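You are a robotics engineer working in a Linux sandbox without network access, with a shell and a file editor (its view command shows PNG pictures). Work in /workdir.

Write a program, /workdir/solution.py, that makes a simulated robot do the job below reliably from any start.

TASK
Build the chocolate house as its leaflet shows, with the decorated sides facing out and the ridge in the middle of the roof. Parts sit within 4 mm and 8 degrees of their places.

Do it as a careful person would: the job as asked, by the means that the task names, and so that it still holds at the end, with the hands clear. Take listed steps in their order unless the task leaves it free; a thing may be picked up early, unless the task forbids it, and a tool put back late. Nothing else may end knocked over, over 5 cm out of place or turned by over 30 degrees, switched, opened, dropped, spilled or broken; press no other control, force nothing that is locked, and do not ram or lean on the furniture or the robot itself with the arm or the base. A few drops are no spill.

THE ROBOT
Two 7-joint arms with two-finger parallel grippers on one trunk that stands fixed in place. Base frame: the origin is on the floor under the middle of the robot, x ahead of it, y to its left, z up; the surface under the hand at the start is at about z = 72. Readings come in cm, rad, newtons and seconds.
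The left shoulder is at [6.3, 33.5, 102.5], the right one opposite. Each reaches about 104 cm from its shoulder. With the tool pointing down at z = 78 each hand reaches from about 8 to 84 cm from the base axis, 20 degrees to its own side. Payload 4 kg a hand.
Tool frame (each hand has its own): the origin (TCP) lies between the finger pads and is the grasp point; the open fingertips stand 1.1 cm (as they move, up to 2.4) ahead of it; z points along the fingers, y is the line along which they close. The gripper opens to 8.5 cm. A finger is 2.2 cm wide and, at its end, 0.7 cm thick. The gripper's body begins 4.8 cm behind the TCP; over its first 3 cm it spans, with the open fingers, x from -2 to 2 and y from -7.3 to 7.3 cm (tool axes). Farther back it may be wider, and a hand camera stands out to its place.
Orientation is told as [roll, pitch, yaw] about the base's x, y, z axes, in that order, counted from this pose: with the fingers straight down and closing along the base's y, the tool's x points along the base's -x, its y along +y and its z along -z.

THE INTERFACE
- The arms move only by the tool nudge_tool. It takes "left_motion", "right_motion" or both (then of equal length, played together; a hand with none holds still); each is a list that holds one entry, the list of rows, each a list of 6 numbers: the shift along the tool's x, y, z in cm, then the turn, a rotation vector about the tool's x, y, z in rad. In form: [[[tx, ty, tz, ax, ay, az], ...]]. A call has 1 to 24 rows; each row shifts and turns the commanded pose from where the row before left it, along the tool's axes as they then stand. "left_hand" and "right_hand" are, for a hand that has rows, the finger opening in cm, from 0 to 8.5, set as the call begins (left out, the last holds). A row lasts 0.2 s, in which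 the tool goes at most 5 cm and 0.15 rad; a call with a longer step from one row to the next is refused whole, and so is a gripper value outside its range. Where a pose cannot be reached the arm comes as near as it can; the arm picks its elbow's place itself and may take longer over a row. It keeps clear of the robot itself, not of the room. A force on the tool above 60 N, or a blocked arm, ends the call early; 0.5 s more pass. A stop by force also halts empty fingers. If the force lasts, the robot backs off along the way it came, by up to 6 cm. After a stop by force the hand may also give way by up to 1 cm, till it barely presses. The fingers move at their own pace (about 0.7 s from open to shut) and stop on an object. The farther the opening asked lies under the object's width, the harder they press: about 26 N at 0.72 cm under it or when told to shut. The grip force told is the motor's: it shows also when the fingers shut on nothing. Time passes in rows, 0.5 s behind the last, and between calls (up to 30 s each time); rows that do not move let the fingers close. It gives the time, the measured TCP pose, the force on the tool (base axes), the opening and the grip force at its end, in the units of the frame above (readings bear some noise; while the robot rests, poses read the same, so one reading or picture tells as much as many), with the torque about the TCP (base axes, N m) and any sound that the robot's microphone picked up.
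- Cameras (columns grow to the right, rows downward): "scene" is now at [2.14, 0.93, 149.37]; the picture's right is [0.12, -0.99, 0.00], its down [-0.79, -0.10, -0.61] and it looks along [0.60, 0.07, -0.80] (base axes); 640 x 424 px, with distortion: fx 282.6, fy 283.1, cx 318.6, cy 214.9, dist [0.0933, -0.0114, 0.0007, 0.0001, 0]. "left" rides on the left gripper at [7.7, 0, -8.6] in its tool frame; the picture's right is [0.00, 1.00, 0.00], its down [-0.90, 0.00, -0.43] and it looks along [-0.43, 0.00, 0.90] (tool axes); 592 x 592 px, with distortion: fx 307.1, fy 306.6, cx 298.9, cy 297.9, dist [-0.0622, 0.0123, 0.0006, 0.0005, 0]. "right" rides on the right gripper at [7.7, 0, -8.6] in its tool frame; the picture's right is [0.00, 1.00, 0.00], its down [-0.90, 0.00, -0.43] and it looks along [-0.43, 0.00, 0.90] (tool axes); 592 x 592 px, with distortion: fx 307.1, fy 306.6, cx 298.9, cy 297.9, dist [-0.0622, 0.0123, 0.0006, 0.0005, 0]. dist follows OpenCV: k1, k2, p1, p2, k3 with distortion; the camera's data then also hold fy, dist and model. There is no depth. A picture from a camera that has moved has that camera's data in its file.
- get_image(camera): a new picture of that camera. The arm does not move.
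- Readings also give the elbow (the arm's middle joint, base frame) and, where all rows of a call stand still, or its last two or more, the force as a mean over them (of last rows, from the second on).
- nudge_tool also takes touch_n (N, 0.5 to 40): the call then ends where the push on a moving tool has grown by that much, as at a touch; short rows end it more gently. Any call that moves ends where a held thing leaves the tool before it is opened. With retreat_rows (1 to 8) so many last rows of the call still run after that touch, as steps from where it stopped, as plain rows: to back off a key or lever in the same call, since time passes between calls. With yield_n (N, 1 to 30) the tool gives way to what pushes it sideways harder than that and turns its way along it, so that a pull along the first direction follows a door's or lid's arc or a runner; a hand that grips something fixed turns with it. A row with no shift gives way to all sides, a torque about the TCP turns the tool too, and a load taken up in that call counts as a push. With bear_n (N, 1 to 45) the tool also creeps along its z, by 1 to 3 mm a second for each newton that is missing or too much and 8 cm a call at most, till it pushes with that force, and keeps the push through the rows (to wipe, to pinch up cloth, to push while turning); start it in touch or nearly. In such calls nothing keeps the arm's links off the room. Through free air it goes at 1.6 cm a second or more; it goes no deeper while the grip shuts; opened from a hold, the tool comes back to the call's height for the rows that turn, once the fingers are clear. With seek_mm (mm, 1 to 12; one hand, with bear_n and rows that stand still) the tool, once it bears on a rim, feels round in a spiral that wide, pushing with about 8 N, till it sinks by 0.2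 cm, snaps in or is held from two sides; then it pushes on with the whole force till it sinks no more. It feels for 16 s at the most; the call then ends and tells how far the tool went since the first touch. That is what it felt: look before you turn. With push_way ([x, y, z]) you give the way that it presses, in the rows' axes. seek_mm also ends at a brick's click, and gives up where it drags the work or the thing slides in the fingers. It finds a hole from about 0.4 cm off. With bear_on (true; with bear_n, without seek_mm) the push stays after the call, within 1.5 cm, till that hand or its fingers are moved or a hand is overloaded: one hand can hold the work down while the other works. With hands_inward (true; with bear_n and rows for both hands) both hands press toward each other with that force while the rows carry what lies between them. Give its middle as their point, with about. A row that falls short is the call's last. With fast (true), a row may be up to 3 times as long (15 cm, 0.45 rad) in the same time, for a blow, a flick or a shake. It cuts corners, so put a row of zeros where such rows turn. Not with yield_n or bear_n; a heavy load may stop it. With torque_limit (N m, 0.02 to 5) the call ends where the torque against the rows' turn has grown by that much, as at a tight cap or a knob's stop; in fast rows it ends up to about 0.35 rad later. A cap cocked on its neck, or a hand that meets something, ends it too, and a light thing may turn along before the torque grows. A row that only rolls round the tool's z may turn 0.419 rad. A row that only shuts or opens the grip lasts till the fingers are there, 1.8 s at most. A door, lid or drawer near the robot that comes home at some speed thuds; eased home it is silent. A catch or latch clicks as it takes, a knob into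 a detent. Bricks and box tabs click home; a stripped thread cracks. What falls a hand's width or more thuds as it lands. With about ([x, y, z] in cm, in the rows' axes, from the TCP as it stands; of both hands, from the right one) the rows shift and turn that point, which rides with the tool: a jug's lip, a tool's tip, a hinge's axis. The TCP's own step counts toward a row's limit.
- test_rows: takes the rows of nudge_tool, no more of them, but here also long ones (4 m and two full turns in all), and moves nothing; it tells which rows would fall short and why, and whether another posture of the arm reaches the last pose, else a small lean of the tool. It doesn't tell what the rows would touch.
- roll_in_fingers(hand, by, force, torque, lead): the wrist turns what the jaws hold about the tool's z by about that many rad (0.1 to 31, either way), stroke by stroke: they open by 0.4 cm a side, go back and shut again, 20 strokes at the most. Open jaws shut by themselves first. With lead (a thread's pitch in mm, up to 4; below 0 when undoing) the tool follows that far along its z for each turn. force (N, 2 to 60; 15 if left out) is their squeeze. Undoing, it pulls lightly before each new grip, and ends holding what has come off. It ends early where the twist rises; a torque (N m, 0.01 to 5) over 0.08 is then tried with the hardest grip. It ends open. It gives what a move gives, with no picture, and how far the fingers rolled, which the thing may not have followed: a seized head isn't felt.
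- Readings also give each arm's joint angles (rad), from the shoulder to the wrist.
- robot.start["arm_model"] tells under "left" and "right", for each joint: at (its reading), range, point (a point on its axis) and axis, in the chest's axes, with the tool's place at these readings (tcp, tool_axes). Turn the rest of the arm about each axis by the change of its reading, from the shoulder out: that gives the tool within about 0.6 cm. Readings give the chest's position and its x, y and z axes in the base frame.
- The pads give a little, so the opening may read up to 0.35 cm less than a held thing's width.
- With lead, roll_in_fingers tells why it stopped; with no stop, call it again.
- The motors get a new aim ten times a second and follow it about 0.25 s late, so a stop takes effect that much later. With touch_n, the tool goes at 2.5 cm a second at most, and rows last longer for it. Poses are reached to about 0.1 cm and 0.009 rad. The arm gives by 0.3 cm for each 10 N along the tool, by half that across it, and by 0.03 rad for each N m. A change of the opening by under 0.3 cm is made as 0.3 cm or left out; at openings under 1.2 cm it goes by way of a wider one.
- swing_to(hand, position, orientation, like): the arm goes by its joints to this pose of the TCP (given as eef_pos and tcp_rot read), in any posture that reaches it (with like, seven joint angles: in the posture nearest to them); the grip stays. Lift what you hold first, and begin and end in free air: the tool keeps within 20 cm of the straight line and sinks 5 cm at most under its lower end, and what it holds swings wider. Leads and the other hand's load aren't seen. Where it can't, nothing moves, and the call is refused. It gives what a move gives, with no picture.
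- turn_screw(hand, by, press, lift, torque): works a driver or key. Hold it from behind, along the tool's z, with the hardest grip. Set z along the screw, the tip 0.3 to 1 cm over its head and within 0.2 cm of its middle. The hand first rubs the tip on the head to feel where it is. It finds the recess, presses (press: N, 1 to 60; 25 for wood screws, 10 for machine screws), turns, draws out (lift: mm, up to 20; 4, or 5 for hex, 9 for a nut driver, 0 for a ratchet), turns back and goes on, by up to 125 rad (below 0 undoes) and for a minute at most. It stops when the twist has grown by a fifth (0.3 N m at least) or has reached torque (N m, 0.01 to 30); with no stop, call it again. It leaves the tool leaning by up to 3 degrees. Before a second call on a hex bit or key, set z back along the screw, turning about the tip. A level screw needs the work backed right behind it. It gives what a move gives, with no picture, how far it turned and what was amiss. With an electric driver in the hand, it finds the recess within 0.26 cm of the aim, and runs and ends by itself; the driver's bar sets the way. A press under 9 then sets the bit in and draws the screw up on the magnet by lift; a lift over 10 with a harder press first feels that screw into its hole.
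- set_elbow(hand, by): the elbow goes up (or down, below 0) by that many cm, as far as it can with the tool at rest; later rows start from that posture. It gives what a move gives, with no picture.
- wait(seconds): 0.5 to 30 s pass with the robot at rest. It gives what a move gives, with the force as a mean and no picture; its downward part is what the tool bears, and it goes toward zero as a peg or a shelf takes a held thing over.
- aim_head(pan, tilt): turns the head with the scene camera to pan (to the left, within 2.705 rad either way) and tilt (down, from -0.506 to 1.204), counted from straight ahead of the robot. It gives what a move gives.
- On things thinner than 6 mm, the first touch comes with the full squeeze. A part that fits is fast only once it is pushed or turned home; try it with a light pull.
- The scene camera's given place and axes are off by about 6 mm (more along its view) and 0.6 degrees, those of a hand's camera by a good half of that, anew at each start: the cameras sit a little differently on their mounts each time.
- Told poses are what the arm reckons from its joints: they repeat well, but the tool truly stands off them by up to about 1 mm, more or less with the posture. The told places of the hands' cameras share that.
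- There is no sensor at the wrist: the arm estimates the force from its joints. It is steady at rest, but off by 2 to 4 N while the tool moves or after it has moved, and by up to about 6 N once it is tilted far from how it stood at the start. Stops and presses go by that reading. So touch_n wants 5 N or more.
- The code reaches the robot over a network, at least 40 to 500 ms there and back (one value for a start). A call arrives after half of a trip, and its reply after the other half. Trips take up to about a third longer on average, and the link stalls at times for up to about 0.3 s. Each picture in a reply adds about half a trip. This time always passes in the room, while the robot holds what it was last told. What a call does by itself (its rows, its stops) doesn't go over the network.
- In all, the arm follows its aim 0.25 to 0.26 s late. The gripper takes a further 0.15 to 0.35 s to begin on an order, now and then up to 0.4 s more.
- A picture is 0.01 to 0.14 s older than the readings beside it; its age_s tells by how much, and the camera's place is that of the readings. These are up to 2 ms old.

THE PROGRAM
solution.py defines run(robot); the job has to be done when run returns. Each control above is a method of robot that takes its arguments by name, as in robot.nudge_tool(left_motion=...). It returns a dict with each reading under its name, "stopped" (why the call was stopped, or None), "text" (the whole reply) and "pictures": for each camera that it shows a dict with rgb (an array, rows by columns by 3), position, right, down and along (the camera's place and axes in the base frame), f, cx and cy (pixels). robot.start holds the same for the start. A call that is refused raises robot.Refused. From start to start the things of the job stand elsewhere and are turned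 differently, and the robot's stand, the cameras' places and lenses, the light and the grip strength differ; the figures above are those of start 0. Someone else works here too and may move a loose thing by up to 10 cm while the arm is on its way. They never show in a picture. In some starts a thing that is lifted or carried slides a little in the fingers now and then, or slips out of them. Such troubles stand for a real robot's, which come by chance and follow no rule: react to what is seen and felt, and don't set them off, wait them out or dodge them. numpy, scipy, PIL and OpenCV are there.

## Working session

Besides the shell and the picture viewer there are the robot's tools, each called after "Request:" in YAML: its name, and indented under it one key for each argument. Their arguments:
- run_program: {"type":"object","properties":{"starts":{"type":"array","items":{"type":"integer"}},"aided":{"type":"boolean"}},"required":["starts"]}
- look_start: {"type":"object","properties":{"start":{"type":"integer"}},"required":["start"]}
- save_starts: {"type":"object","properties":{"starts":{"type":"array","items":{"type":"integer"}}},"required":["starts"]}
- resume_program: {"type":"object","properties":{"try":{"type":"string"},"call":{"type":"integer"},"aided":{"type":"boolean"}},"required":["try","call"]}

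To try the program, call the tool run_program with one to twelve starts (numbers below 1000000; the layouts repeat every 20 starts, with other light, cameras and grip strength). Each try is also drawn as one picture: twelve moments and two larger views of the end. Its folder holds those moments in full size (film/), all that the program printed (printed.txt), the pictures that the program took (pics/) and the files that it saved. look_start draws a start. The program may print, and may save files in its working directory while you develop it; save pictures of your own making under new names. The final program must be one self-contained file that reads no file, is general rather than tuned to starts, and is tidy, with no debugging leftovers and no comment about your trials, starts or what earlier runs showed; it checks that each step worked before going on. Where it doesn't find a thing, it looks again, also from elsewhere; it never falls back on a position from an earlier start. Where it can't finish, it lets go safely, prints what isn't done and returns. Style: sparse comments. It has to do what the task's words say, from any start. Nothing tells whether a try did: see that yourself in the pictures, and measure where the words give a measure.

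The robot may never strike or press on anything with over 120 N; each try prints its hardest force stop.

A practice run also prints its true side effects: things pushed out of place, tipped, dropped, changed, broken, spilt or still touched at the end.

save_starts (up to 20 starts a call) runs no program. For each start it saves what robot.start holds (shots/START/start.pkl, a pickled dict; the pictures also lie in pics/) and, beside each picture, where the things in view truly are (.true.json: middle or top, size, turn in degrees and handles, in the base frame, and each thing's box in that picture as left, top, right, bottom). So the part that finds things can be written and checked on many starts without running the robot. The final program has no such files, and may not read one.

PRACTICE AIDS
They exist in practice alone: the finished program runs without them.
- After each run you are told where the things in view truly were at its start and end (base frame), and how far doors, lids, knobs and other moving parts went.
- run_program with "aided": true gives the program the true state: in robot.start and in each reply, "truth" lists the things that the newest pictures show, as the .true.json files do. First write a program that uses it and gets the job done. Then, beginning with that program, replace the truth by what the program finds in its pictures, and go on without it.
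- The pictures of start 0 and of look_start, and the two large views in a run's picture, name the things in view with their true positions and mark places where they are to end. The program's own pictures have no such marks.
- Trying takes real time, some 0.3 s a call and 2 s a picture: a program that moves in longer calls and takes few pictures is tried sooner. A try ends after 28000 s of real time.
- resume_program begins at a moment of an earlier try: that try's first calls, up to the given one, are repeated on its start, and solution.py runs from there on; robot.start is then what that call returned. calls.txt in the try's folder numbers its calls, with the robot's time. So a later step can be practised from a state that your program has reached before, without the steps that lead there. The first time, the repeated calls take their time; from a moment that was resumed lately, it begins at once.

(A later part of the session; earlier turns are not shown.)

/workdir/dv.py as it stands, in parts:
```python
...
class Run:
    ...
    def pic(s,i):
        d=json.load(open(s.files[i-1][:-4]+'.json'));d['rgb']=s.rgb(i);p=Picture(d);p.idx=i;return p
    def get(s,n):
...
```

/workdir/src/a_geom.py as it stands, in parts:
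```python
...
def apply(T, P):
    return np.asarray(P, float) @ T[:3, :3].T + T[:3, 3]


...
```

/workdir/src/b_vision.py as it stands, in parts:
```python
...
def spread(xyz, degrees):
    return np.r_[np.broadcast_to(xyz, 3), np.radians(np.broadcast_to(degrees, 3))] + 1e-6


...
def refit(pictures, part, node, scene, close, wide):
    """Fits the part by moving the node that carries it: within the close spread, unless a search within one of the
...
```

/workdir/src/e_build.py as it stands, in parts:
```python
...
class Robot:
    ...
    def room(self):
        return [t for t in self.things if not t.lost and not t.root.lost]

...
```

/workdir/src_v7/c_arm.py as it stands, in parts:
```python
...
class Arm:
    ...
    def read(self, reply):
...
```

View /workdir/v/a.png

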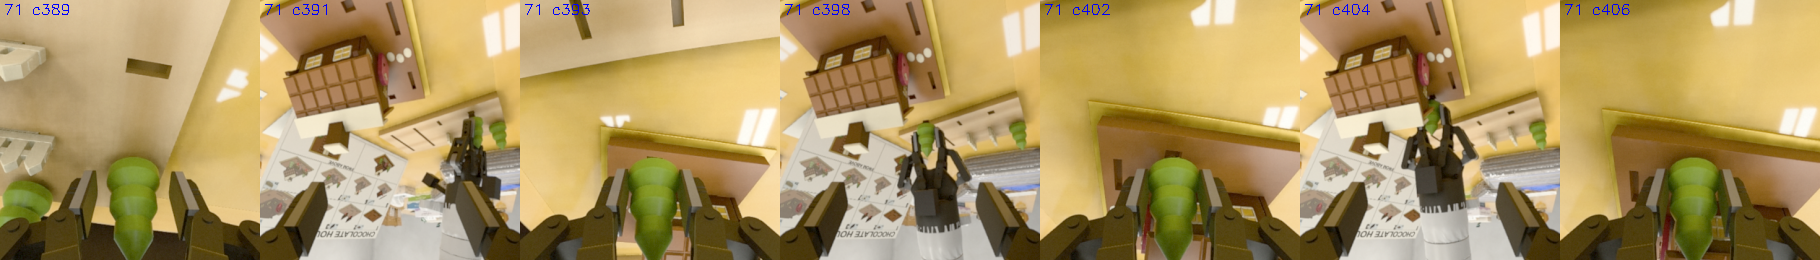

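```bash
cd /workdir; sed -n 195,290p src/a_geom.py; grep -n "def refit" -A28 src/b_vision.py; cat src/c_arm.py
```

```text
def windows(x, half, zs):
    return [box(WINDOW, (s * x - half, s * x + half), (-0.33, -0.29), zs) for s in (-1, 1)]


# A board's origin is the middle of its top. A part's origin is the middle of the line on which it
# stands; its decorated side faces -y.
HOUSE_Y, APEX, EAVE = 2.0, 9.6, 4.95
SHAPES = {
    "base": Shape(
        [box(BASE, (-10.3, 10.3), (-8.3, 8.3), (-1.3, 0)), box(GOLD, (-11.3, 11.3), (-9.3, 9.3), (-1.6, -1.3)),
         slot(0, 6.7, 6.1), slot(0, -2.7, 6.1), slot(0, -3.85, 2.1)]
        + [s for k in (-1, 1) for s in (slot(k * 4.2, 2, 0.7, 5.5), slot(k * 8.2, -2.6, 1.3, 1.3),
                                        slot(k * 5.2, -6.9, 4.1))]
        + [lathe(CREAM, [(0.8, 0), (0.8, 0.06)], 12, x, y, 0.67) for x, y in ((0.3, -5), (-0.3, -6.2), (0.3, -7.4))]),
    "wall holder": Shape([box(WOOD, (-6.5, 6.5), (-13, 13), (-1.6, 0)), slot(0, 10.5, 6.1), slot(0, 3.5, 6.1),
                          slot(0, -3.5, 5.5), slot(0, -10.5, 5.5)]),
    "roof holder": Shape([box(WOOD, (-7.5, 7.5), (-14, 14), (-1.6, 0)), slot(0, 11, 12.1), slot(0, 4.5, 12.1),
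                          slot(4.8, -1.4, 2.1), slot(-3.2, -1.4, 4.1), slot(-3.2, -6.6, 4.1),
                          slot(5.2, -8.5, 1.3, 1.3), slot(-2.5, -12.2, 1.3, 1.3)]),
    "wall": Shape([sheet(DARK, mirrored([(4.3, SHOULDER), (4.3, 4.9)])), tab(DARK, 5.4)] + windows(2.1, 1.2, (1.42, 3.56))),
    "gable": Shape(
        [sheet(DARK, mirrored([(4.5, SHOULDER), (4.5, 5.1)]) + [(0, APEX)]), tab(DARK, 6.0), heart(PINK, 5.35, 1.08)]
        + [sheet(DARK, [(k * x, z) for x, z in outline]) for k in (-1, 1) for outline in (
            [(4.5, 3.0), (5.35, 4.25), (4.5, 5.1)], [(5.35, 4.25), (5.85, 4.75), (5.45, 5.15), (EAVE, APEX - EAVE)])]
        + windows(3.0, 0.8, (1.57, 3.73))),
    "door": Shape([sheet(PINK, mirrored([(1.4, SHOULDER)] + [(1.4 * np.cos(a), 2.87 + 1.4 * np.sin(a))
                                                             for a in np.radians([0, 20, 40, 60, 80])])),
                   tab(PINK, 2.0), heart(CREAM, 2.55, 0.56)], 0.3),
    "roof slab": Shape([(MILK, [(k * x, y, z) for k in (-1, 1) for x, y, z in (
        (5.85, -0.3, -0.63), (5.85, -0.3, 5.95), (6, -0.15, -TAB), (6, -0.15, 6.1), (6, 0.15, -TAB), (6, 0.3, -0.65), (6, 0.3, 6.1))])]
                       + [(MILK, [(k * x, y, z) for x, y in ((3.87, 0.3), (4.35, 0.3), (4.0, 0.8), (3.87, 0.8))
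                                  for z in (0.9, 4.4)]) for k in (-1, 1)]),
    "ridge": Shape([sheet(CREAM, [(0, 1.55), (0, 2.02), (k * 1.94, 0.08), (k * 1.9, 0), (k * 1.55, 0)], (-6, 6))
                    for k in (-1, 1)]
                   + [sheet(DARK, [(0, 1.9), (k, 1.0), (k, 4.1), (0, 4.1)], (-1, 1)) for k in (-1, 1)]
                   + [box(CREAM, (-1.12, 1.12), (-1.12, 1.12), (4.1, 4.4))]),
    "tree": Shape([(DARK, [(x * r, y * r, z) for x, y in product((-1, 1), repeat=2)
                           for r, z in ((0.45, -TAB), (0.6, -0.6), (0.6, 0.8))]),
                   lathe(GREEN, [(1.8, 0.7), (1.8, 1.55), (1.25, 2.6)], 20),
                   lathe(GREEN, [(1.45, 2.6), (1.45, 3.4), (0.8, 4.55)]),
                   lathe(GREEN, [(1.05, 4.55), (1.05, 5.12), (0.1, 6.5)])], 0.3),
    "fence": Shape([sheet(CREAM, mirrored([(3.1, SHOULDER), (3.1, 0.84)])), tab(CREAM, 4.0),
                    box(CREAM, (-2.6, 2.6), (-0.2, 0.2), (1.55, 1.9))]
                   + [sheet(CREAM, [(x + u, z) for u, z in mirrored([(0.45, 0.84), (0.45, 2.5)]) + [(0, 3.0)]])
                      for x in (-2.6, -1.3, 0, 1.3, 2.6)]),
    "leaflet": Shape([(PAPER, [(x, y, z) for x in (-21, 21) for y, z in ((-9.65, 0), (5.4, 26.5), (9.65, 0))])], 1.0),
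}
STOCK = {
    "wall holder": [("wall", 0, -10.5), ("wall", 0, -3.5), ("gable", 0, 3.5), ("gable", 0, 10.5)],
    "roof holder": [("roof slab", 0, 4.5), ("roof slab", 0, 11), ("door", 4.8, -1.4), ("fence", -3.2, -1.4),
                    ("fence", -3.2, -6.6), ("tree", 5.2, -8.5), ("tree", -2.5, -12.2)],
}
TAB_LENGTH = {"wall": 5.4, "gable": 6.0, "roof slab": 12.0, "door": 2.0, "fence": 4.0}
SYMMETRY = {"tree": (0, 90, 180, 270), "fence": (0, 180), "ridge": (0, 180)}

# The steps of the leaflet, with the places of the parts on the base.
ON_ROOF = shift(0, -EAVE, APEX - EAVE) @ turn("x", -45) @ shift(0, -0.3, TAB)
STEPS = [
    ("wall", [spot(4.2, HOUSE_Y, 90), spot(-4.2, HOUSE_Y, -90)]),
    ("gable", [spot(0, 6.7, 180), spot(0, -2.7)]),
    ("door", [spot(0, -3.85)]),
    ("roof slab", [spot(0, HOUSE_Y, yaw) @ ON_ROOF for yaw in (90, -90)]),
    ("ridge", [spot(0, HOUSE_Y, 0, APEX + 0.6 * np.sqrt(2) - 1.5)]),
    ("tree", [spot(8.2, -2.6), spot(-8.2, -2.6)]),
    ("fence", [spot(5.2, -6.9), spot(-5.2, -6.9)]),
]
PLACES = [(name, T) for name, poses in STEPS for T in poses]


def flipped(name, axis):
    """A half turn of a part that keeps its middle plane and the middle of its outline."""
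    middle = shift(z=SHAPES[name].centre[2])
    return middle @ turn(axis, 180) @ inv(middle)


def propped(degrees):
    """A slab turned up from the roof by so much, with its lower edge still in the gables' hooks."""
    return shift(0, 0.3, 0.6 * np.sin(np.radians(degrees)) - TAB) @ turn("x", degrees) @ shift(0, -0.3, TAB)


def postures(shape, fallen):
    """Ways in which a thing can be on a flat top, with its middle over the origin."""
    ups = [up for up in product((-1, 0, 1), repeat=3) if 0 < np.abs(up).sum() < 3] if fallen else [Z]
    turns = [frame(Rot.align_vectors(Z, unit(np.array(up)))[0].as_matrix()) for up in ups]
    return [shift(*-apply(T, shape.centre)[:2], -apply(T, shape.corners)[:, 2].min()) @ T for T in turns]


def fingertip(opening):
    """How far the fingertips stand ahead of the TCP."""
    return np.sqrt(5.715 ** 2 - (opening / 2 - 0.49) ** 2) - 3.2


@lru_cache(maxsize=None)
def gripper(opening):
    y, z = opening / 2, fingertip(opening)
193:def refit(pictures, part, node, scene, close, wide):
194-    """Fits the part by moving the node that carries it: within the close spread, unless a search within one of the
195-    wide ones agrees clearly better, in edges and in colours. Returns the agreement."""
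196-    slacks = {p.slack: spread(0.07, 0) for p in pictures[1:]}
197-    start, best, views = {n: n.local for n in (node, *slacks)}, None, []
198-    expected = 0.9 * sum(len(Edges(p, [part], scene).pixels) for p in pictures)
199-    afar = [(shift(x, 0, z), wide[0]) for z in (1.0, 2.0, 0, -1.0) for x in (0, -1.0, 1.0) if x or z]
200-    for k, (offset, reach) in enumerate([(np.eye(4), reach) for reach in (close, *wide)] + afar):
201-        if k and best[1] > (0.78 if k <= len(wide) else 0.55):
202-            break
203-        node.local = node.local @ offset
204-        if k:
205-            fit(pictures, [part], scene, {node: reach}, [node], (5,))
206-        fit(pictures, [part], scene, {node: np.maximum(close, reach / 3), **slacks}, None, (3, 2, 2))
207-        agrees = agreement(pictures, part, scene, expected)
208-        value = agrees - (k > 0) * max(0.08, 0.5 - expected / 60) - 0.08 * (k > len(wide))
209-        if not k:
210-            nearest = part.pose
211-        elif value > best[0] - 0.1 and not near(part.pose, nearest, 0.1, 1.5):
212-            views = views or [Colours(p, [t for t in scene if t is not part]) for p in pictures]
213-            new, old = (rating(views, [(part.shape, np.eye(4))], T) for T in (part.pose, nearest))
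214-            value += np.clip((new - old) / (max(abs(new), abs(old)) + 1), -1, 0.15)
215-        if not k or value > best[0]:
216-            best = value, agrees, node.local
217-        for n in start:
218-            n.local = start[n]
219-    node.local = best[2]
220-    return best[1]
221-

# ---------------------------------------------------------------- arms

def limb(a, b, radius):
    ball = unit(np.array([v for v in product((-1, 0, 1), repeat=3) if np.abs(v).sum() in (1, 3)], float)) * radius
    return Shape([(ROBOT, np.vstack([a + ball, b + ball]))], 2.0)


class Arm:
    EASY = np.array([0, 0.5, 0, 1.5, 0, 1.0, 0])
    PARKED = np.array([-0.45, 0.1, 0, 1.75, 0, 1.29, 0])

    def __init__(self, robot, side):
        self.robot, self.side, self.other = robot, side, None
        start, model = robot.start, robot.start["arm_model"][side]
        chest = frame(np.array(start["chest axes"]).T, start["chest position"])
        self.zero, self.limits = np.array(model["at"]), np.array(model["range"])
        self.points, self.axes = apply(chest, model["point"]), unit(np.array(model["axis"]) @ chest[:3, :3].T)
        self.screws = np.zeros((7, 4, 4))
        self.screws[:, :3, :3] = np.cross(np.eye(3), self.axes[:, None])
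        self.screws[:, :3, 3] = np.cross(self.points, self.axes)
        self.tool = chest @ frame(Rot.from_matrix(np.array(model["tool_axes"]).T).as_matrix(), model["tcp"])
        self.links = [Thing("limb", np.eye(4), shape=limb(self.points[k], self.points[k + 2], 6.8), berth=1.0)
                      for k in (1, 3)]
        self.outward, self.parked = np.sign(self.points[1, 1]), self.forward(self.PARKED[None])[0][0]
        self.hand = Thing("hand", np.eye(4), berth=2.0)
        self.mount = Thing("mount", np.eye(4))
        self.held = self.grip = None
        self.calibrated = False
        self.read(start)
        self.lens = Picture(start["pictures"][side])
        self.camera = inv(self.pose) @ self.lens.told

    @property
    def pose(self):
        return self.hand.local

    def read(self, reply):
        turned, position, self.width, joints = (reply[f"{self.side}_{key}"] for key in (
            "tcp_rot", "eef_pos", "width", "joint angles"))
        self.hand.local = frame(Rot.from_euler("xyz", turned).as_matrix() @ DOWN, position)
        self.hand.shape = gripper(round(float(np.clip(self.width, 0, 8.5)), 1))
        self.joints = np.array(joints)
        for link, M in zip(self.links, self.forward(self.joints[None])[1][0, [2, 4]]):
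            link.local = M

    def forward(self, q):
        """The tool's pose at each set of joint angles, and how the links have moved."""
        angle = (q - self.zero)[..., None, None]
        M = np.eye(4) + np.sin(angle) * self.screws + (1 - np.cos(angle)) * (self.screws @ self.screws)
        for j in range(1, 7):
            M[:, j] = M[:, j - 1] @ M[:, j]
        return M[:, 6] @ self.tool, M

    def solve(self, poses, like=None):
        """Joint angles for each pose, and how far they are from their limits (below 0: out of reach)."""
        poses = np.reshape(poses, (-1, 4, 4))
        q = np.zeros((len(poses), 7)) + (self.EASY if like is None else like)
        low, high = self.limits.T
        free = np.array([0] * 6 + [10.0 if like is None else 0])
        for k in range(40 if like is None else 20):
            T, M = self.forward(q)
            error = np.c_[(poses - T)[:, :3, 3] / 30,
                          Rot.from_matrix(poses[:, :3, :3] @ T[:, :3, :3].transpose(0, 2, 1)).as_rotvec()]
            moving = M @ self.screws @ undone(M)
            Jt = np.concatenate([(moving @ T[:, None, :, 3:])[..., :3, 0] / 30, moving[..., [2, 0, 1], [1, 2, 0]]], 2)
            J = Jt.transpose(0, 2, 1)
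            ease = (np.array([0.1, 0.05, 0.5, 0.05, 0.1, 0.1, 0.02]) * (self.EASY - q)
                    + np.maximum(0, low + 0.5 - q) - np.maximum(0, q - high + 0.5)) * (like is None and 3 < k < 32)
            step = ease + (Jt @ np.linalg.solve(J @ Jt + 2e-3 * np.eye(6), error[..., None] - J @ ease[..., None]))[..., 0]
            if like is not None and abs(error).max() < 1e-4:
                break
            q = np.clip(q + step * np.minimum(1, 0.5 / (abs(step).max(1, keepdims=True) + 1e-9)), low - free, high + free)
            q[:, 6] = (q[:, 6] + np.pi) % (2 * np.pi) - np.pi
        margin = np.minimum(q - low - (0, 0, 0, 0.2, 0, 0, 0), high - q)
        return q, np.where(norm(error, axis=1) < 0.004, margin.min(1), -1.0)

    def bodies(self, poses, q, opening=None, load=None):
        """The arm's shapes with their poses; load is a carried shape with its pose in the tool's frame."""
        poses, M = np.reshape(poses, (-1, 4, 4)), self.forward(np.reshape(q, (-1, 7)))[1]
        bodies = [(self.hand.shape if opening is None else gripper(opening), poses)]
        if load:
            bodies.append((load[0], poses @ load[1]))
        return bodies + [(self.links[0].shape, M[:, 2]), (self.links[1].shape, M[:, 4])]

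    @property
    def load(self):
        return self.held and (self.held.shape, inv(self.pose) @ self.held.pose)

    def call(self, control, **arguments):
        """Returns whether the motion ran to its end. Fingers that begin to close on a held part may come to rest first."""
        reply = getattr(self.robot, control)(**arguments)
        stopped = reply["stopped"]
        if self.held and reply[f"{self.side}_width"] < self.width - 0.2:
            reply = self.robot.wait(seconds=1)
        for arm in (self, self.other):
            arm.read(reply)
        for arm in (self, self.other):
            if arm.held and arm.width < 0.25:
                part = arm.let_go()
                part.lost = True
                raise Trouble(f"the {part.name} slipped out of the fingers")
        return not stopped

    def move(self, poses, step=4.0, opening=None, **options):
        """Leads the tool through the poses in rows of at most step cm; returns whether it got there."""
        rows, at = [], self.pose
        for T in np.reshape(poses, (-1, 4, 4)):
            v = untwist(inv(at) @ T)
            count = int(max(norm(v[:3]) / step, norm(v[3:]) / min(0.14, 0.06 * step))) + 1
            rows += [np.r_[Rot.from_rotvec(-v[3:] * k / count).apply(v[:3]), v[3:]] / count for k in range(count)]
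            at = T
        if opening is not None:
            options[f"{self.side}_hand"] = opening
        return all(self.call("nudge_tool", **{f"{self.side}_motion": [np.array(rows[k:k + 24]).tolist()]}, **options)
                   for k in range(0, len(rows), 24))

    def swing(self, T, q):
        try:
            return self.call("swing_to", hand=self.side, position=T[:3, 3].tolist(), like=q.tolist(),
                             orientation=Rot.from_matrix(T[:3, :3] @ DOWN).as_euler("xyz").tolist())
        except self.robot.Refused:
            return False

    def set_fingers(self, opening):
        self.call("nudge_tool", **{f"{self.side}_motion": [[[0.0] * 6] * 4], f"{self.side}_hand": opening})

    def let_go(self):
        part, self.held = self.held, None
        part.set_down(part.pose)
        return part

    def both(self):
        return [(t.shape, t.pose) for arm in (self, self.other) for t in (arm.hand, *arm.links)]

    def picture(self):
        return Picture(self.robot.get_image(camera=self.side)["pictures"][self.side], self.mount, self.both())
```

```bash
cd /workdir; grep -l "seek" runs/*/calls.txt | head; for d in runs/0[12]*; do if [ -f $d/log.txt ]; then n=$(grep -c "does not go in" $d/log.txt); [ $n -gt 0 ] && echo $d $(grep "does not go in" $d/log.txt | awk '{print $7}' | sort | uniq -c); fi; done; for d in runs/02*; do echo -n "$(basename $d):$(wc -l < $d/calls.txt) "; done
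```

```text
runs/013_start35 1 tree
runs/015_start50 1 fence
runs/015_start51 1 tree
runs/017_start56 1 tree
runs/017_start60 3 tree
020_start104:448 020_start125:450 020_start146:364 020_start167:385 020_start188:407 020_start209:384 020_start230:394 020_start251:379 020_start272:268 020_start293:388 021_start302:33 021_start309:33 021_start312:35 021_start315:35 022_start302:434 022_start309:414 022_start312:457 022_start315:480 023_start400:369 023_start421:372 023_start442:378 023_start463:396 023_start492:394 023_start514:523 023_start535:378 023_start556:365 023_start577:367 023_start598:420 024_start604:370 024_start625:415 024_start646:375 024_start667:677 024_start688:327 024_start709:375 024_start730:391 024_start751:368 024_start773:386 024_start799:401 025_start688:200 026_start688:214 027_start688:202 028_start688:212 029_start688:482 
```

```bash
cd /workdir; awk -F'[][ ]' '$2>=393 && $2<=782' runs/031_start71/log.txt | grep -E "nudge l 7 " | sed -e 's/q \[[^]]*\]//' | cut -c1-150 | head -70; grep -n "changed by" runs/031_start71/calls.txt | head -5 | cut -c1-400
```

```text
[394 2236s]     nudge l 7 [42.8  -1.53 78.81] d [-0.1  -0.02 -1.29] err [ 0.   -0.03  0.94] 0.2  w 2.85 F [-0.5, 0.4, 2.5] stopped in row 5 (left hand
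[399 2245s]     nudge l 7 [42.82 -1.57 78.8 ] d [ 0.04  0.05 -1.33] err [-0.03 -0.06  0.9 ] 0.4  w 2.85 F [0.7, -0.3, 2.6] stopped in row 5 (left hand
[407 2260s]     nudge l 7 [42.89 -1.45 78.82] d [ 0.01 -0.07 -1.3 ] err [-0.06  0.03  0.9 ] 0.1  w 2.85 F [-2.1, -0.5, 3.4] stopped in row 5 (left han
[415 2277s]     nudge l 7 [42.83 -1.48 78.8 ] d [-0.01 -0.02 -1.29] err [0.01 0.01 0.9 ] 0.3  w 2.85 F [0.3, -1.1, 1.7] stopped in row 5 (left hand): 
[423 2292s]     nudge l 7 [42.78 -1.52 78.81] d [-0.03  0.02 -1.25] err [-0.03 -0.04  0.92] 0.3  w 2.85 F [0.1, -0.6, 1.5] stopped in row 5 (left hand
[428 2301s]     nudge l 7 [43.04 -1.52 78.67] d [ 0.05  0.02 -1.26] err [ 0.02 -0.02  0.74] 0.3  w 2.85 F [-0.2, -0.4, 1.0] stopped in row 6 (left han
[433 2310s]     nudge l 7 [42.95 -1.49 78.68] d [ 0.    0.04 -1.27] err [0.08 0.08 0.77] 0.3  w 2.85 F [0.1, -1.0, 2.2] stopped in row 6 (left hand): 
[441 2327s]     nudge l 7 [42.93 -1.34 78.79] d [ 0.01  0.03 -1.28] err [-0.01  0.04  0.89] 0.1  w 2.85 F [1.9, -0.4, 0.9] stopped in row 5 (left hand
[449 2342s]     nudge l 7 [43.09 -1.5  78.44] d [ 0.03  0.08 -1.3 ] err [ 0.05 -0.02  0.52] 0.4  w 2.85 F [1.0, -1.8, 2.7] stopped in row 7 (left hand
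[457 2361s]     nudge l 7 [42.62 -1.55 78.82] d [-0.06  0.06 -1.29] err [ 0.01 -0.06  0.91] 0.3  w 2.85 F [1.4, -0.6, 2.0] stopped in row 6 (left hand
[467 2382s]     nudge l 7 [42.54 -1.57 78.8 ] d [ 0.05  0.03 -1.26] err [-0.04 -0.07  0.87] 0.4  w 2.85 F [-0.1, -2.8, 2.5] stopped in row 5 (left han
[472 2391s]     nudge l 7 [42.56 -1.49 78.8 ] d [-0.01  0.09 -1.25] err [ 0.01 -0.02  0.87] 0.3  w 2.85 F [-1.4, -0.3, 2.4] stopped in row 5 (left han
[480 2406s]     nudge l 7 [42.58 -1.52 78.8 ] d [-0.03  0.08 -1.25] err [-0.04 -0.03  0.86] 0.3  w 2.85 F [0.0, -0.9, 3.4] stopped in row 5 (left hand
[488 2422s]     nudge l 7 [42.51 -1.49 78.79] d [-0.04  0.08 -1.32] err [ 0.01 -0.05  0.86] 0.1  w 2.85 F [0.1, -0.7, 2.8] stopped in row 6 (left hand
[496 2437s]     nudge l 7 [42.53 -1.43 78.8 ] d [-0.06 -0.06 -1.29] err [0.07 0.02 0.9 ] 0.2  w 2.85 F [-0.9, 0.1, 2.7] stopped in row 5 (left hand): 
[501 2446s]     nudge l 7 [42.62 -1.46 78.78] d [ 0.03 -0.08 -1.22] err [-0.03  0.03  0.84] 0.1  w 2.85 F [-1.6, 0.7, 2.0] stopped in row 5 (left hand
[506 2455s]     nudge l 7 [42.57 -1.57 78.8 ] d [-0.07 -0.   -1.24] err [0.03 0.   0.86] 0.1  w 2.85 F [0.6, -0.5, 2.2] stopped in row 6 (left hand): 
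[511 2464s]     nudge l 7 [42.58 -1.37 78.81] d [ 0.04  0.07 -1.28] err [ 0.01 -0.    0.88] 0.2  w 2.85 F [-0.9, -0.5, 0.9] stopped in row 5 (left han
[519 2479s]     nudge l 7 [42.73 -1.52 78.74] d [-0.04  0.03 -1.3 ] err [0.07 0.01 0.81] 0.4  w 2.85 F [-0.5, -3.1, 1.5] stopped in row 6 (left hand):
[527 2496s]     nudge l 7 [42.46 -1.45 78.78] d [ 0.   -0.02 -1.25] err [-0.03  0.    0.84] 0.2  w 2.85 F [-0.9, 0.4, 2.7] stopped in row 5 (left hand
[542 2530s]     nudge l 7 [42.31 -1.38 78.79] d [ 0.06 -0.05 -1.26] err [-0.04  0.    0.82] 0.1  w 2.85 F [0.1, 1.3, 3.4] stopped in row 5 (left hand)
[547 2539s]     nudge l 7 [42.35 -1.43 78.78] d [ 0.07 -0.04 -1.35] err [ 0.01 -0.04  0.85] 0.4  w 2.85 F [0.0, 1.0, 2.7] stopped in row 6 (left hand)
[558 2563s]     nudge l 7 [42.48 -1.38 79.05] d [ 0.11 -0.02 -1.26] err [0.04 0.04 0.83] 0.3  w 2.85 F [-0.4, 0.6, 1.0] stopped in row 7 (left hand): 
[566 2578s]     nudge l 7 [42.39 -1.37 79.05] d [-0.01  0.01 -1.22] err [ 0.02 -0.08  0.87] 0.3  w 2.85 F [-1.4, 3.6, 2.3] stopped in row 5 (left hand
[587 2623s]     nudge l 7 [42.16 -1.71 78.92] d [ 0.01  0.01 -1.27] err [0.02 0.01 0.68] 0.1  w 2.85 F [0.6, -0.4, 1.1] stopped in row 6 (left hand): 
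[592 2634s]     nudge l 7 [42.1  -1.57 78.98] d [-0.01 -0.01 -1.33] err [-0.03 -0.    0.76] 0.3  w 2.85 F [0.3, -0.4, 1.7] stopped in row 6 (left hand
[596 2644s]     nudge l 7 [42.34 -1.54 79.52] d [ 0.23  0.05 -0.05] err [-0.08 -0.06  0.04] 0.4  w 2.85 F [0.6, 0.0, 2.1] 
[608 2669s]     nudge l 7 [42.23 -1.29 79.05] d [ 0.02 -0.02 -1.26] err [-0.02  0.03  0.83] 0.1  w 2.85 F [-1.5, -0.2, 0.4] stopped in row 5 (left han
[618 2692s]     nudge l 7 [42.21 -1.18 79.04] d [ 0.02 -0.01 -1.3 ] err [-0.01 -0.02  0.84] 0.3  w 2.85 F [-1.0, -0.5, 0.9] stopped in row 5 (left han
[623 2702s]     nudge l 7 [42.16 -1.2  79.02] d [-0.02 -0.06 -1.27] err [-0.04 -0.01  0.84] 0.3  w 2.85 F [-1.4, 0.6, 2.8] stopped in row 5 (left hand
[639 2733s]     nudge l 7 [42.07 -1.14 79.01] d [ 0.03  0.03 -1.24] err [-0.03  0.01  0.81] 0.2  w 2.85 F [0.1, -0.8, 1.0] stopped in row 4 (left hand
[647 2749s]     nudge l 7 [42.01 -1.28 78.99] d [-0.02 -0.02 -1.26] err [ 0.01 -0.07  0.78] 0.2  w 2.85 F [-0.3, 0.0, 2.3] stopped in row 6 (left hand
[652 2758s]     nudge l 7 [42.22 -1.33 78.98] d [ 0.02  0.02 -1.26] err [ 0.04 -0.09  0.77] 0.6  w 2.85 F [-0.3, 0.0, -0.9] stopped in row 6 (left han
[657 2768s]     nudge l 7 [42.  -1.4 79. ] d [-0.02  0.08 -1.27] err [-0.07 -0.09  0.82] 0.1  w 2.85 F [-1.0, 0.3, 0.2] stopped in row 6 (left hand): 
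[662 2778s]     nudge l 7 [42.1  -1.16 78.99] d [-0.03 -0.05 -1.28] err [-0.01 -0.02  0.79] 0.3  w 2.8 F [-0.2, 0.9, 0.4] stopped in row 6 (left hand)
[670 2795s]     nudge l 7 [42.17 -1.35 78.97] d [ 0.02  0.02 -1.28] err [-0.01  0.01  0.79] 0.3  w 2.8 F [-0.9, -0.5, 0.8] stopped in row 6 (left hand
[681 2823s]     nudge l 7 [41.94 -1.17 79.29] d [ 0.03  0.08 -1.24] err [-0.03 -0.02  0.71] 0.2  w 2.8 F [-0.8, 1.2, 1.2] stopped in row 6 (left hand)
[708 2914s]     nudge l 7 [43.12 -1.8  79.31] d [-0.08  0.02 -1.22] err [ 0.02 -0.04  0.86] 0.4  w 2.8 F [-0.3, -0.8, 2.9] stopped in row 5 (left hand
[724 2946s]     nudge l 7 [43.11 -1.82 79.3 ] d [-0.03 -0.01 -1.21] err [ 0.05 -0.01  0.83] 0.3  w 2.8 F [-1.3, 0.4, 2.1] stopped in row 6 (left hand)
[732 2962s]     nudge l 7 [43.09 -1.84 79.29] d [-0.04  0.08 -1.31] err [-0.02 -0.02  0.82] 0.2  w 2.8 F [-1.8, -0.9, 1.9] stopped in row 5 (left hand
[740 2980s]     nudge l 7 [43.18 -1.64 79.26] d [-0.    0.   -1.25] err [ 0.02 -0.02  0.82] 0.2  w 2.8 F [-1.0, -1.4, 1.6] stopped in row 7 (left hand
[745 2991s]     nudge l 7 [43.26 -1.73 79.29] d [-0.03  0.   -1.25] err [0.05 0.02 0.79] 0.1  w 2.8 F [-1.5, -1.5, 2.1] stopped in row 5 (left hand): 
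[750 3001s]     nudge l 7 [43.05 -1.67 79.26] d [-0.04  0.06 -1.28] err [0.07 0.01 0.83] 0.3  w 2.8 F [-0.1, -0.7, 3.0] stopped in row 6 (left hand): 
[758 3019s]     nudge l 7 [43.29 -1.72 79.31] d [-0.01 -0.02 -1.24] err [ 0.06 -0.07  0.88] 0.3  w 2.8 F [-0.2, -1.0, 2.7] stopped in row 5 (left hand
[766 3037s]     nudge l 7 [43.02 -1.66 79.2 ] d [ 0.05 -0.09 -1.21] err [0.05 0.04 0.7 ] 0.2  w 2.8 F [-1.6, 1.7, 2.8] stopped in row 6 (left hand): t
[781 3070s]     nudge l 7 [42.8  -1.75 78.46] d [-0.02  0.03 -1.26] err [ 0.01 -0.05  0.04] 0.2  w 2.8 F [0.5, 2.3, 1.4] 
```

```bash
cd /workdir; cat dv.py; grep -l "'hold'\|\"hold\"" g*.py; cat ed.py; cat e1.py | head -20
```

```text
import pickle, json, time, os
for f in sorted(os.listdir('/workdir/src')):
    if f[0] in 'abcdefg' and f.endswith('.py'): exec(compile(open('/workdir/src/'+f).read(),f,'exec'))
Robot.scene=lambda s:s.room()
np.set_printoptions(precision=2,suppress=True,linewidth=180)
def loadp(p,mount=None):
    o=pickle.load(open(p,'rb')); pic=Picture(list(o['pictures'].values())[0],mount); pic.o=o; pic.cam=list(o['pictures'])[0]; return pic
def save(n,im): cv2.imwrite(n,np.ascontiguousarray(np.clip(im,0,255).astype(np.uint8)[:,:,::-1]))
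def tile(ims,n):
    h=max(i.shape[0] for i in ims);w=max(i.shape[1] for i in ims)
    ims=[np.pad(i,((0,h-i.shape[0]),(0,w-i.shape[1]),(0,0))) for i in ims];ims+=[ims[0]*0]*(-len(ims)%n)
    return np.vstack([np.hstack(ims[i:i+n]) for i in range(0,len(ims),n)])
def overlay(pic,scene,z=2,crop=None,g=.6,dots=None):
    H,W=pic.rgb.shape[:2];x0,y0,x1,y1=crop or (0,0,W,H)
    U,V=np.meshgrid(x0+(np.arange(int((x1-x0)*z))+.5)/z-.5,y0+(np.arange(int((y1-y0)*z))+.5)/z-.5);px=np.stack([U,V],-1)
    im=(np.clip(pic.sample(px),0,255)/255)**g*255
    if scene:
        idx,d,m,up=trace([(t.shape,t.pose) for t in scene],pic.pose[:3,3],pic.rays(px))
        L=(idx*100+m).reshape(U.shape);e=np.zeros(U.shape,bool);e[:-1]|=L[1:]!=L[:-1];e[:,:-1]|=L[:,1:]!=L[:,:-1]
        im[e]=im[e]*.3+np.array([0,255,255])*.7
    im=np.ascontiguousarray(im)
    if dots is not None:
        off,st=dots.measure(2)
        for p,o,s in zip(dots.pixels,off,st):
            cv2.circle(im,(int((p[0]-x0+.5)*z),int((p[1]-y0+.5)*z)),1,(0,255,0) if abs(o)<1 and s>3 else (255,0,0),-1)
    return im
def around(pic,P,r):
    c=pic.project(np.array(P,float));return (int(c[0]-r),int(c[1]-r),int(c[0]+r),int(c[1]+r))
def world(truth):
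    S=[]
    for t in truth:
        n=t['name'].replace('chocolate ','').replace('house ','')
        if n in('base','wall holder','roof holder','ridge','leaflet'):
            h=Thing(n,spot(*t['centre'][:2],t['yaw'],72-SHAPES[n].low[2]));S.append(h)
            S+=[Thing(k,spot(x,y),h) for k,x,y in STOCK.get(n,[])]
    return S
def alltruth(i):
    th={}
    for c in ['scene','left','right']:
        for t in json.load(open(f'/workdir/shots/{i}/pics/000_{c}.true.json'))['things']: th[(t['name'],tuple(t['centre']))]=t
    return list(th.values())
def handthing(st,h,w=None):
    g=Thing('hand',frame(Rot.from_euler('xyz',st[h+'_tcp_rot']).as_matrix()@DOWN,st[h+'_eef_pos']));g.shape=gripper(round(min(8.5,st[h+'_width']),1));return g

import glob,ast
class Run:
    def __init__(s,name):
        s.dir=name if name[0]=='/' else sorted(glob.glob(f'/workdir/runs/{name}*'))[0];s.snaps={};s.truth={}
        f=open(s.dir+'/snaps.pkl','rb')
        while True:
            try:n,tag,d=pickle.load(f)
            except Exception:break
            s.snaps[n]=(tag,d)
            if tag=='truth':
                d=dict(d['@dict']);s.truth[d['idx']]=ast.literal_eval(d['truth'])
        s.files=[p for p in sorted(glob.glob(s.dir+'/pics/*.png'),key=lambda p:int(os.path.basename(p).split('_')[0])) if not os.path.basename(p).startswith('000')]
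    def rgb(s,i): return cv2.imread(s.files[i-1])[:,:,::-1].astype(np.float32)
    def pic(s,i):
        d=json.load(open(s.files[i-1][:-4]+'.json'));d['rgb']=s.rgb(i);p=Picture(d);p.idx=i;return p
    def get(s,n):
        memo={}
        def un(o):
            if isinstance(o,tuple) and o and isinstance(o[0],str) and o[0][0]=='@':
                return SHAPES[o[1]] if o[0]=='@shape' else gripper(o[1]) if o[0]=='@gripper' else (s.rgb(o[1]) if o[1] else np.zeros((592,592,3),np.float32))
            if isinstance(o,dict):
                if id(o) in memo:return memo[id(o)]
                if '@set' in o:return {un(v) for v in o['@set']}
                if '@dict' in o:return {un(k):un(v) for k,v in o['@dict']}
                r=memo[id(o)]=object.__new__(globals()[o['@']])
                for k,v in o.items():
                    if k!='@':r.__dict__[k]=un(v)
                return r
            if isinstance(o,list):return [un(v) for v in o]
            return o
        k=un(s.snaps[n][1])
        for p in k.get('pictures',[]):
            if not hasattr(p,'bodies'): p.bodies=k['b'].arms[0].both() if 'b' in k else ()
        for t in k['b'].things if 'b' in k else []: t.__dict__.setdefault('tried',[])
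        return k
def vv(T):
    v=untwist(T);return "%s %s"%(v[:3],np.degrees(v[3:]).round(1))
def showfit(run,n,z=3,r=110,refit=True,full=False,g=.6):
    k=run.get(n);k.pop('call',0);st={x:x.local for x in k['free']}
    if refit:
        f=fit(**k);print(n,[(t.name,int(a),int(b)) for t,(a,b) in f.items() if b],[(x.name,vv(inv(st[x])@x.local)) for x in st])
    t=k['things'][0];ims=[]
    for p in k['pictures']:
        crop=None if full else around(p,apply(t.pose,t.shape.centre),r)
        ims.append(overlay(p,k['scene'],z,crop,g,Edges(p,k['things'],k['scene'])))
    return ims

def true_leaflet(b,name):
    L=next(t for t in b.things if t.name=='leaflet');T=[x for x in alltruth(int(name.split('start')[1])%20) if 'leaflet' in x['name']]
    L.berth=1.0
    if T: L.local=spot(*T[0]['centre'][:2],T[0]['yaw'],72)
    else: L.local=shift(-1)@L.local@turn('z',180*(L.local[0,1]<0))
g15.py
def sub(p,a,b):
    s=open(p).read();assert s.count(a)==1,(p,a[:50],s.count(a));open(p,'w').write(s.replace(a,b))
def between_(p,a,b,new):
    s=open(p).read();i=s.index(a);j=s.index(b,i);open(p,'w').write(s[:i]+new+s[j:])
g='src/a_geom.py';v='src/b_vision.py';c='src/c_arm.py';d='src/d_plan.py';e='src/e_build.py';z='src/z_dev.py'
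from ed import *
sub(e,'''        if plan.seat and not giver:
            self.post_watcher(plan)
''','''        if plan.seat and not giver:
            self.post_watcher(plan)
''')
sub(e,'''        post = arm.other.pose
''','''        post = arm.other.pose
        if plan.watched:
            self.measure([arm.other.picture()], seat.board, 0.3)
''')
between_(e,"    def check_seated(","    def close_look",'''    def check_seated(self, parts, pictures):
        """Counts a part as lost if it seems out of place in the pictures, and then in new ones that are aimed at it."""
        for part in [part for part in parts if not sits(part, self.seen_at(part, pictures), part.pose)]:
            pose = self.seen_at(part, self.close_look(part) or pictures)
            if not sits(part, pose, part.pose):
                self.built = {place: t for place, t in self.built.items() if t is not part}
                part.set_down(part.pose if pose is None else pose)
                part.lost = True
        for part in parts:
```

```bash
cd /workdir; cat > g39.py <<'E'
exec(open('dv.py').read())
import sys
def holds(name,lim=8):
    r=Run(name);out=[]
    for n,(tag,d) in r.snaps.items():
        if tag!='hold':continue
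        dd=dict(d['@dict'])
        if dd['arm']['held']['name']=='tree': out.append((n,dd['call'],dd['arm']['width']))
    return r,out
r,H=holds('031_start71')
print(len(r.files),len(H))
for n,call,w in [h for h in H if 388<h[1]<450][:8]+[h for h in H if h[1]>770][:2]:
    k=r.get(n);b,arm,P=k['b'],k['arm'],k['pictures']
    ok=[np.allclose(r.pic(p.idx).told,p.told,atol=.05) for p in P]
    pads=arm.held.parent;was=pads.local;s=''
    for aside,tilt in((.05,.05),(.1,2.5)):
        pads.local=was
        close,*wide=(spread((by,aside,by),(tilt,dg,.05)) for by,dg in((.07,.8),(.3,2),(.7,7),(.5,25)))
        a=refit(P,arm.held,pads,b.room(),close,wide)
        T=inv(b.base.pose)@arm.held.pose
        s+=' | %.2f tip %s centre %s up %s'%(a,apply(T,-.8*Z)[:2],apply(T,arm.held.shape.centre)[:2],np.degrees(T[:2,2]).round(1))
    print(call,ok,w,s, (inv(b.base.pose)@arm.pose)[:2,1])
E
OMP_NUM_THREADS=1 python3 g39.py
```

```text
350 109
389 [True, True] 2.85  | 0.68 tip [10.85 -0.22] centre [10.82 -0.23] up [-0.4 -0.1] | 0.73 tip [10.7 -0.4] centre [10.69 -0.29] up [-0.1  1.8] [ 0.16 -0.99]
392 [True, True] 2.85  | 0.76 tip [ 8.02 -2.55] centre [ 8.08 -2.52] up [1.  0.4] | 0.76 tip [ 7.93 -2.72] centre [ 7.98 -2.6 ] up [0.7 1.9] [ 0.16 -0.99]
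397 [True, True] 2.85  | 0.74 tip [ 8.09 -2.56] centre [ 8.09 -2.55] up [-0.   0.1] | 0.76 tip [ 8.13 -2.67] centre [ 8.11 -2.61] up [-0.3  1.1] [ 0.16 -0.99]
402 [True, True] 2.85  | 0.77 tip [ 8.26 -2.69] centre [ 8.26 -2.69] up [-0.   0.1] | 0.77 tip [ 8.25 -2.81] centre [ 8.24 -2.74] up [-0.2  1.1] [ 0.16 -0.99]
405 [True, True] 2.85  | 0.72 tip [ 8.18 -2.51] centre [ 8.19 -2.51] up [0.2 0. ] | 0.73 tip [ 8.21 -2.61] centre [ 8.2  -2.55] up [-0.1  0.9] [ 0.23 -0.97]
410 [True, True] 2.85  | 0.75 tip [ 8.13 -2.66] centre [ 8.13 -2.66] up [ 0.1 -0.1] | 0.75 tip [ 8.16 -2.77] centre [ 8.14 -2.7 ] up [-0.4  1. ] [ 0.22 -0.97]
413 [True, True] 2.85  | 0.75 tip [ 8.16 -2.52] centre [ 8.16 -2.51] up [-0.   0.1] | 0.76 tip [ 8.18 -2.6 ] centre [ 8.17 -2.54] up [-0.1  0.9] [ 0.09 -1.  ]
418 [True, True] 2.85  | 0.75 tip [ 8.19 -2.59] centre [ 8.19 -2.59] up [0.1 0. ] | 0.75 tip [ 8.21 -2.65] centre [ 8.2  -2.61] up [-0.2  0.6] [ 0.09 -1.  ]
776 [True, True] 2.8  | 0.80 tip [10.15 -6.03] centre [10.16 -6.04] up [ 0.1 -0.1] | 0.80 tip [10.18 -5.99] centre [10.18 -6.02] up [ 0.1 -0.5] [ 0.16 -0.99]
779 [True, True] 2.8  | 0.73 tip [ 8.24 -2.55] centre [ 8.25 -2.53] up [0.2 0.3] | 0.71 tip [ 8.23 -2.59] centre [ 8.24 -2.55] up [0.2 0.7] [ 0.16 -0.99]
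```

```bash
cd /workdir; cat x_res2.py | cut -c1-300 | head -60; head -5 runs/031_start71/calls.txt | cut -c1-150; wc -l runs/031_start71/calls.txt; tail -c 1500 solution.py | cut -c1-250
```

```text
_i0 = Builder.__init__
def _init(s, robot):
    for h in ("left", "right"): robot.start["pictures"][h] = robot.r.get_image(camera=h)["pictures"][h]; _D["npic"] += 1
    _i0(s, robot)
    for t, (n, par, L) in zip(s.things, STATE["things"]):
        t.lost = False; s.seen.add(t); t.local = np.array(L)
        if par == "base": t.parent = s.base
        if par == "pads":
            a = s.arms[0]; t.parent = Thing("pads", np.array(STATE["pads"]), a.hand); a.held = t
            a.grip = min(grips("tree"), key=lambda g: abs(g.pose - STATE["grip"]).sum())
    s.built = {k: s.things[i] for k, i in STATE["built"]}; s.head.local = np.array(STATE["head"])
    for a, m in zip(s.arms, STATE["mounts"]): a.mount.local = np.array(m); a.calibrated = True
    class O:
        picture = s.arms[0].lens
        def strange(s, P): return P[:, 0].mean() < 32
    s.outset = O(); O.__call__ = lambda s: 0
Builder.__init__ = _init
STATE = {'things': [('base', None, [[-0.227558468, 0.973764419, 1.786e-06, 47.32020346], [-0.973764419, -0.227558468, -2.81e-07, 6.709573148], [1.33e-07, -1.803e-06, 1.0, 73.600001682], [0.0, 0.0, 0.0, 1.0]]), ('roof holder', None, [[0.072068875, 0.997399375, 0.000750887, 42.84467797], [-0.997397081
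1 1.1 s nudge_tool
2 6.8 s nudge_tool
3 11.2 s nudge_tool
4 12.5 s nudge_tool
5 18.3 s nudge_tool
1171 runs/031_start71/calls.txt
.0, 1.0, 0.0], [0.0, 0.0, 0.0, 1.0]]), ('gable', 'base', [[-1.0, -0.0, 0.0, 0.0], [0.0, -1.0, 0.0, 6.7], [0.0, 0.0, 1.0, 0.0], [0.0, 0.0, 0.0, 1.0]]), ('gable', 'base', [[1.0, 0.0, 0.0, 0.0], [0.0, 1.0, 0.0, -2.7], [0.0, 0.0, 1.0, 0.0], [0.0, 0.0, 0.
```

```bash
cd /workdir; grep -l "x_res2\|STATE" g*.py; cat g37.py | cut -c1-250; grep -n "get_image" runs/031_start71/calls.txt | wc -l; tail -3 runs/031_start71/log.txt | cut -c1-100; tail -3 runs/031_start71/calls.txt; grep -n " 22[0-2][0-9]\.[0-9] s" runs/031_start71/calls.txt
```

```text
from rp import *
r=Replay('024_start667');b=r.b;r.built(3);arm=b.arms[1];g=[t for t in b.things if t.name=='gable'][1]
arm.hand.shape=gripper(.6);ims=[]
pads=Thing('pads',shift(z=fingertip(.6)-1.2),arm.hand);p0=pads.local
arm.grip=Grip(np.array([-.5,0,6.8]),unit(np.array([-.1,0,-1])),Y,.6,Z)
g.parent=pads;g.local=inv(pads.local)@inv(arm.grip.pose);arm.held=g
for c in (129,132,152,188,191,235,245,248,251,255):
    P=r.pics(c,c+1);b.measure(P,b.base,.6);s=b.check_hold(arm,P)
    print(c,s,'%.2f'%agreement(P,g,b.room(),0),vv(inv(p0)@pads.local),'| vs seat',vv(inv(b.base.pose@PLACES[3][1])@g.pose))
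458
[851 3264s]     nudge l 1 [39.58  3.99 89.03] d [0. 0. 0.] err [-0.02 -0.01 -0.01] 0.1 q [ 0.96  0.4
[852 3270s]     nudge l 24 [44.64 32.74 96.95] d [ 5.13 28.73  7.8 ] err [-0.07  0.02  0.12] 0.3 q [
[853 3274s]     nudge l 12 [ 37.03  47.81 104.92] d [-7.63 15.1   7.93] err [ 0.02 -0.03  0.04] 0.2 
1169 3264.5 s nudge_tool
1170 3270.3 s nudge_tool
1171 3273.7 s nudge_tool
699:699 2200.4 s nudge_tool
700:700 2200.9 s get_image
701:701 2204.3 s nudge_tool
702:702 2210.2 s nudge_tool
703:703 2212.2 s wait
704:704 2214.9 s nudge_tool
705:705 2219.5 s nudge_tool
706:706 2220.0 s get_image
707:707 2220.8 s get_image
708:708 2227.9 s nudge_tool
709:709 2228.4 s get_image
710:710 2229.2 s get_image
```

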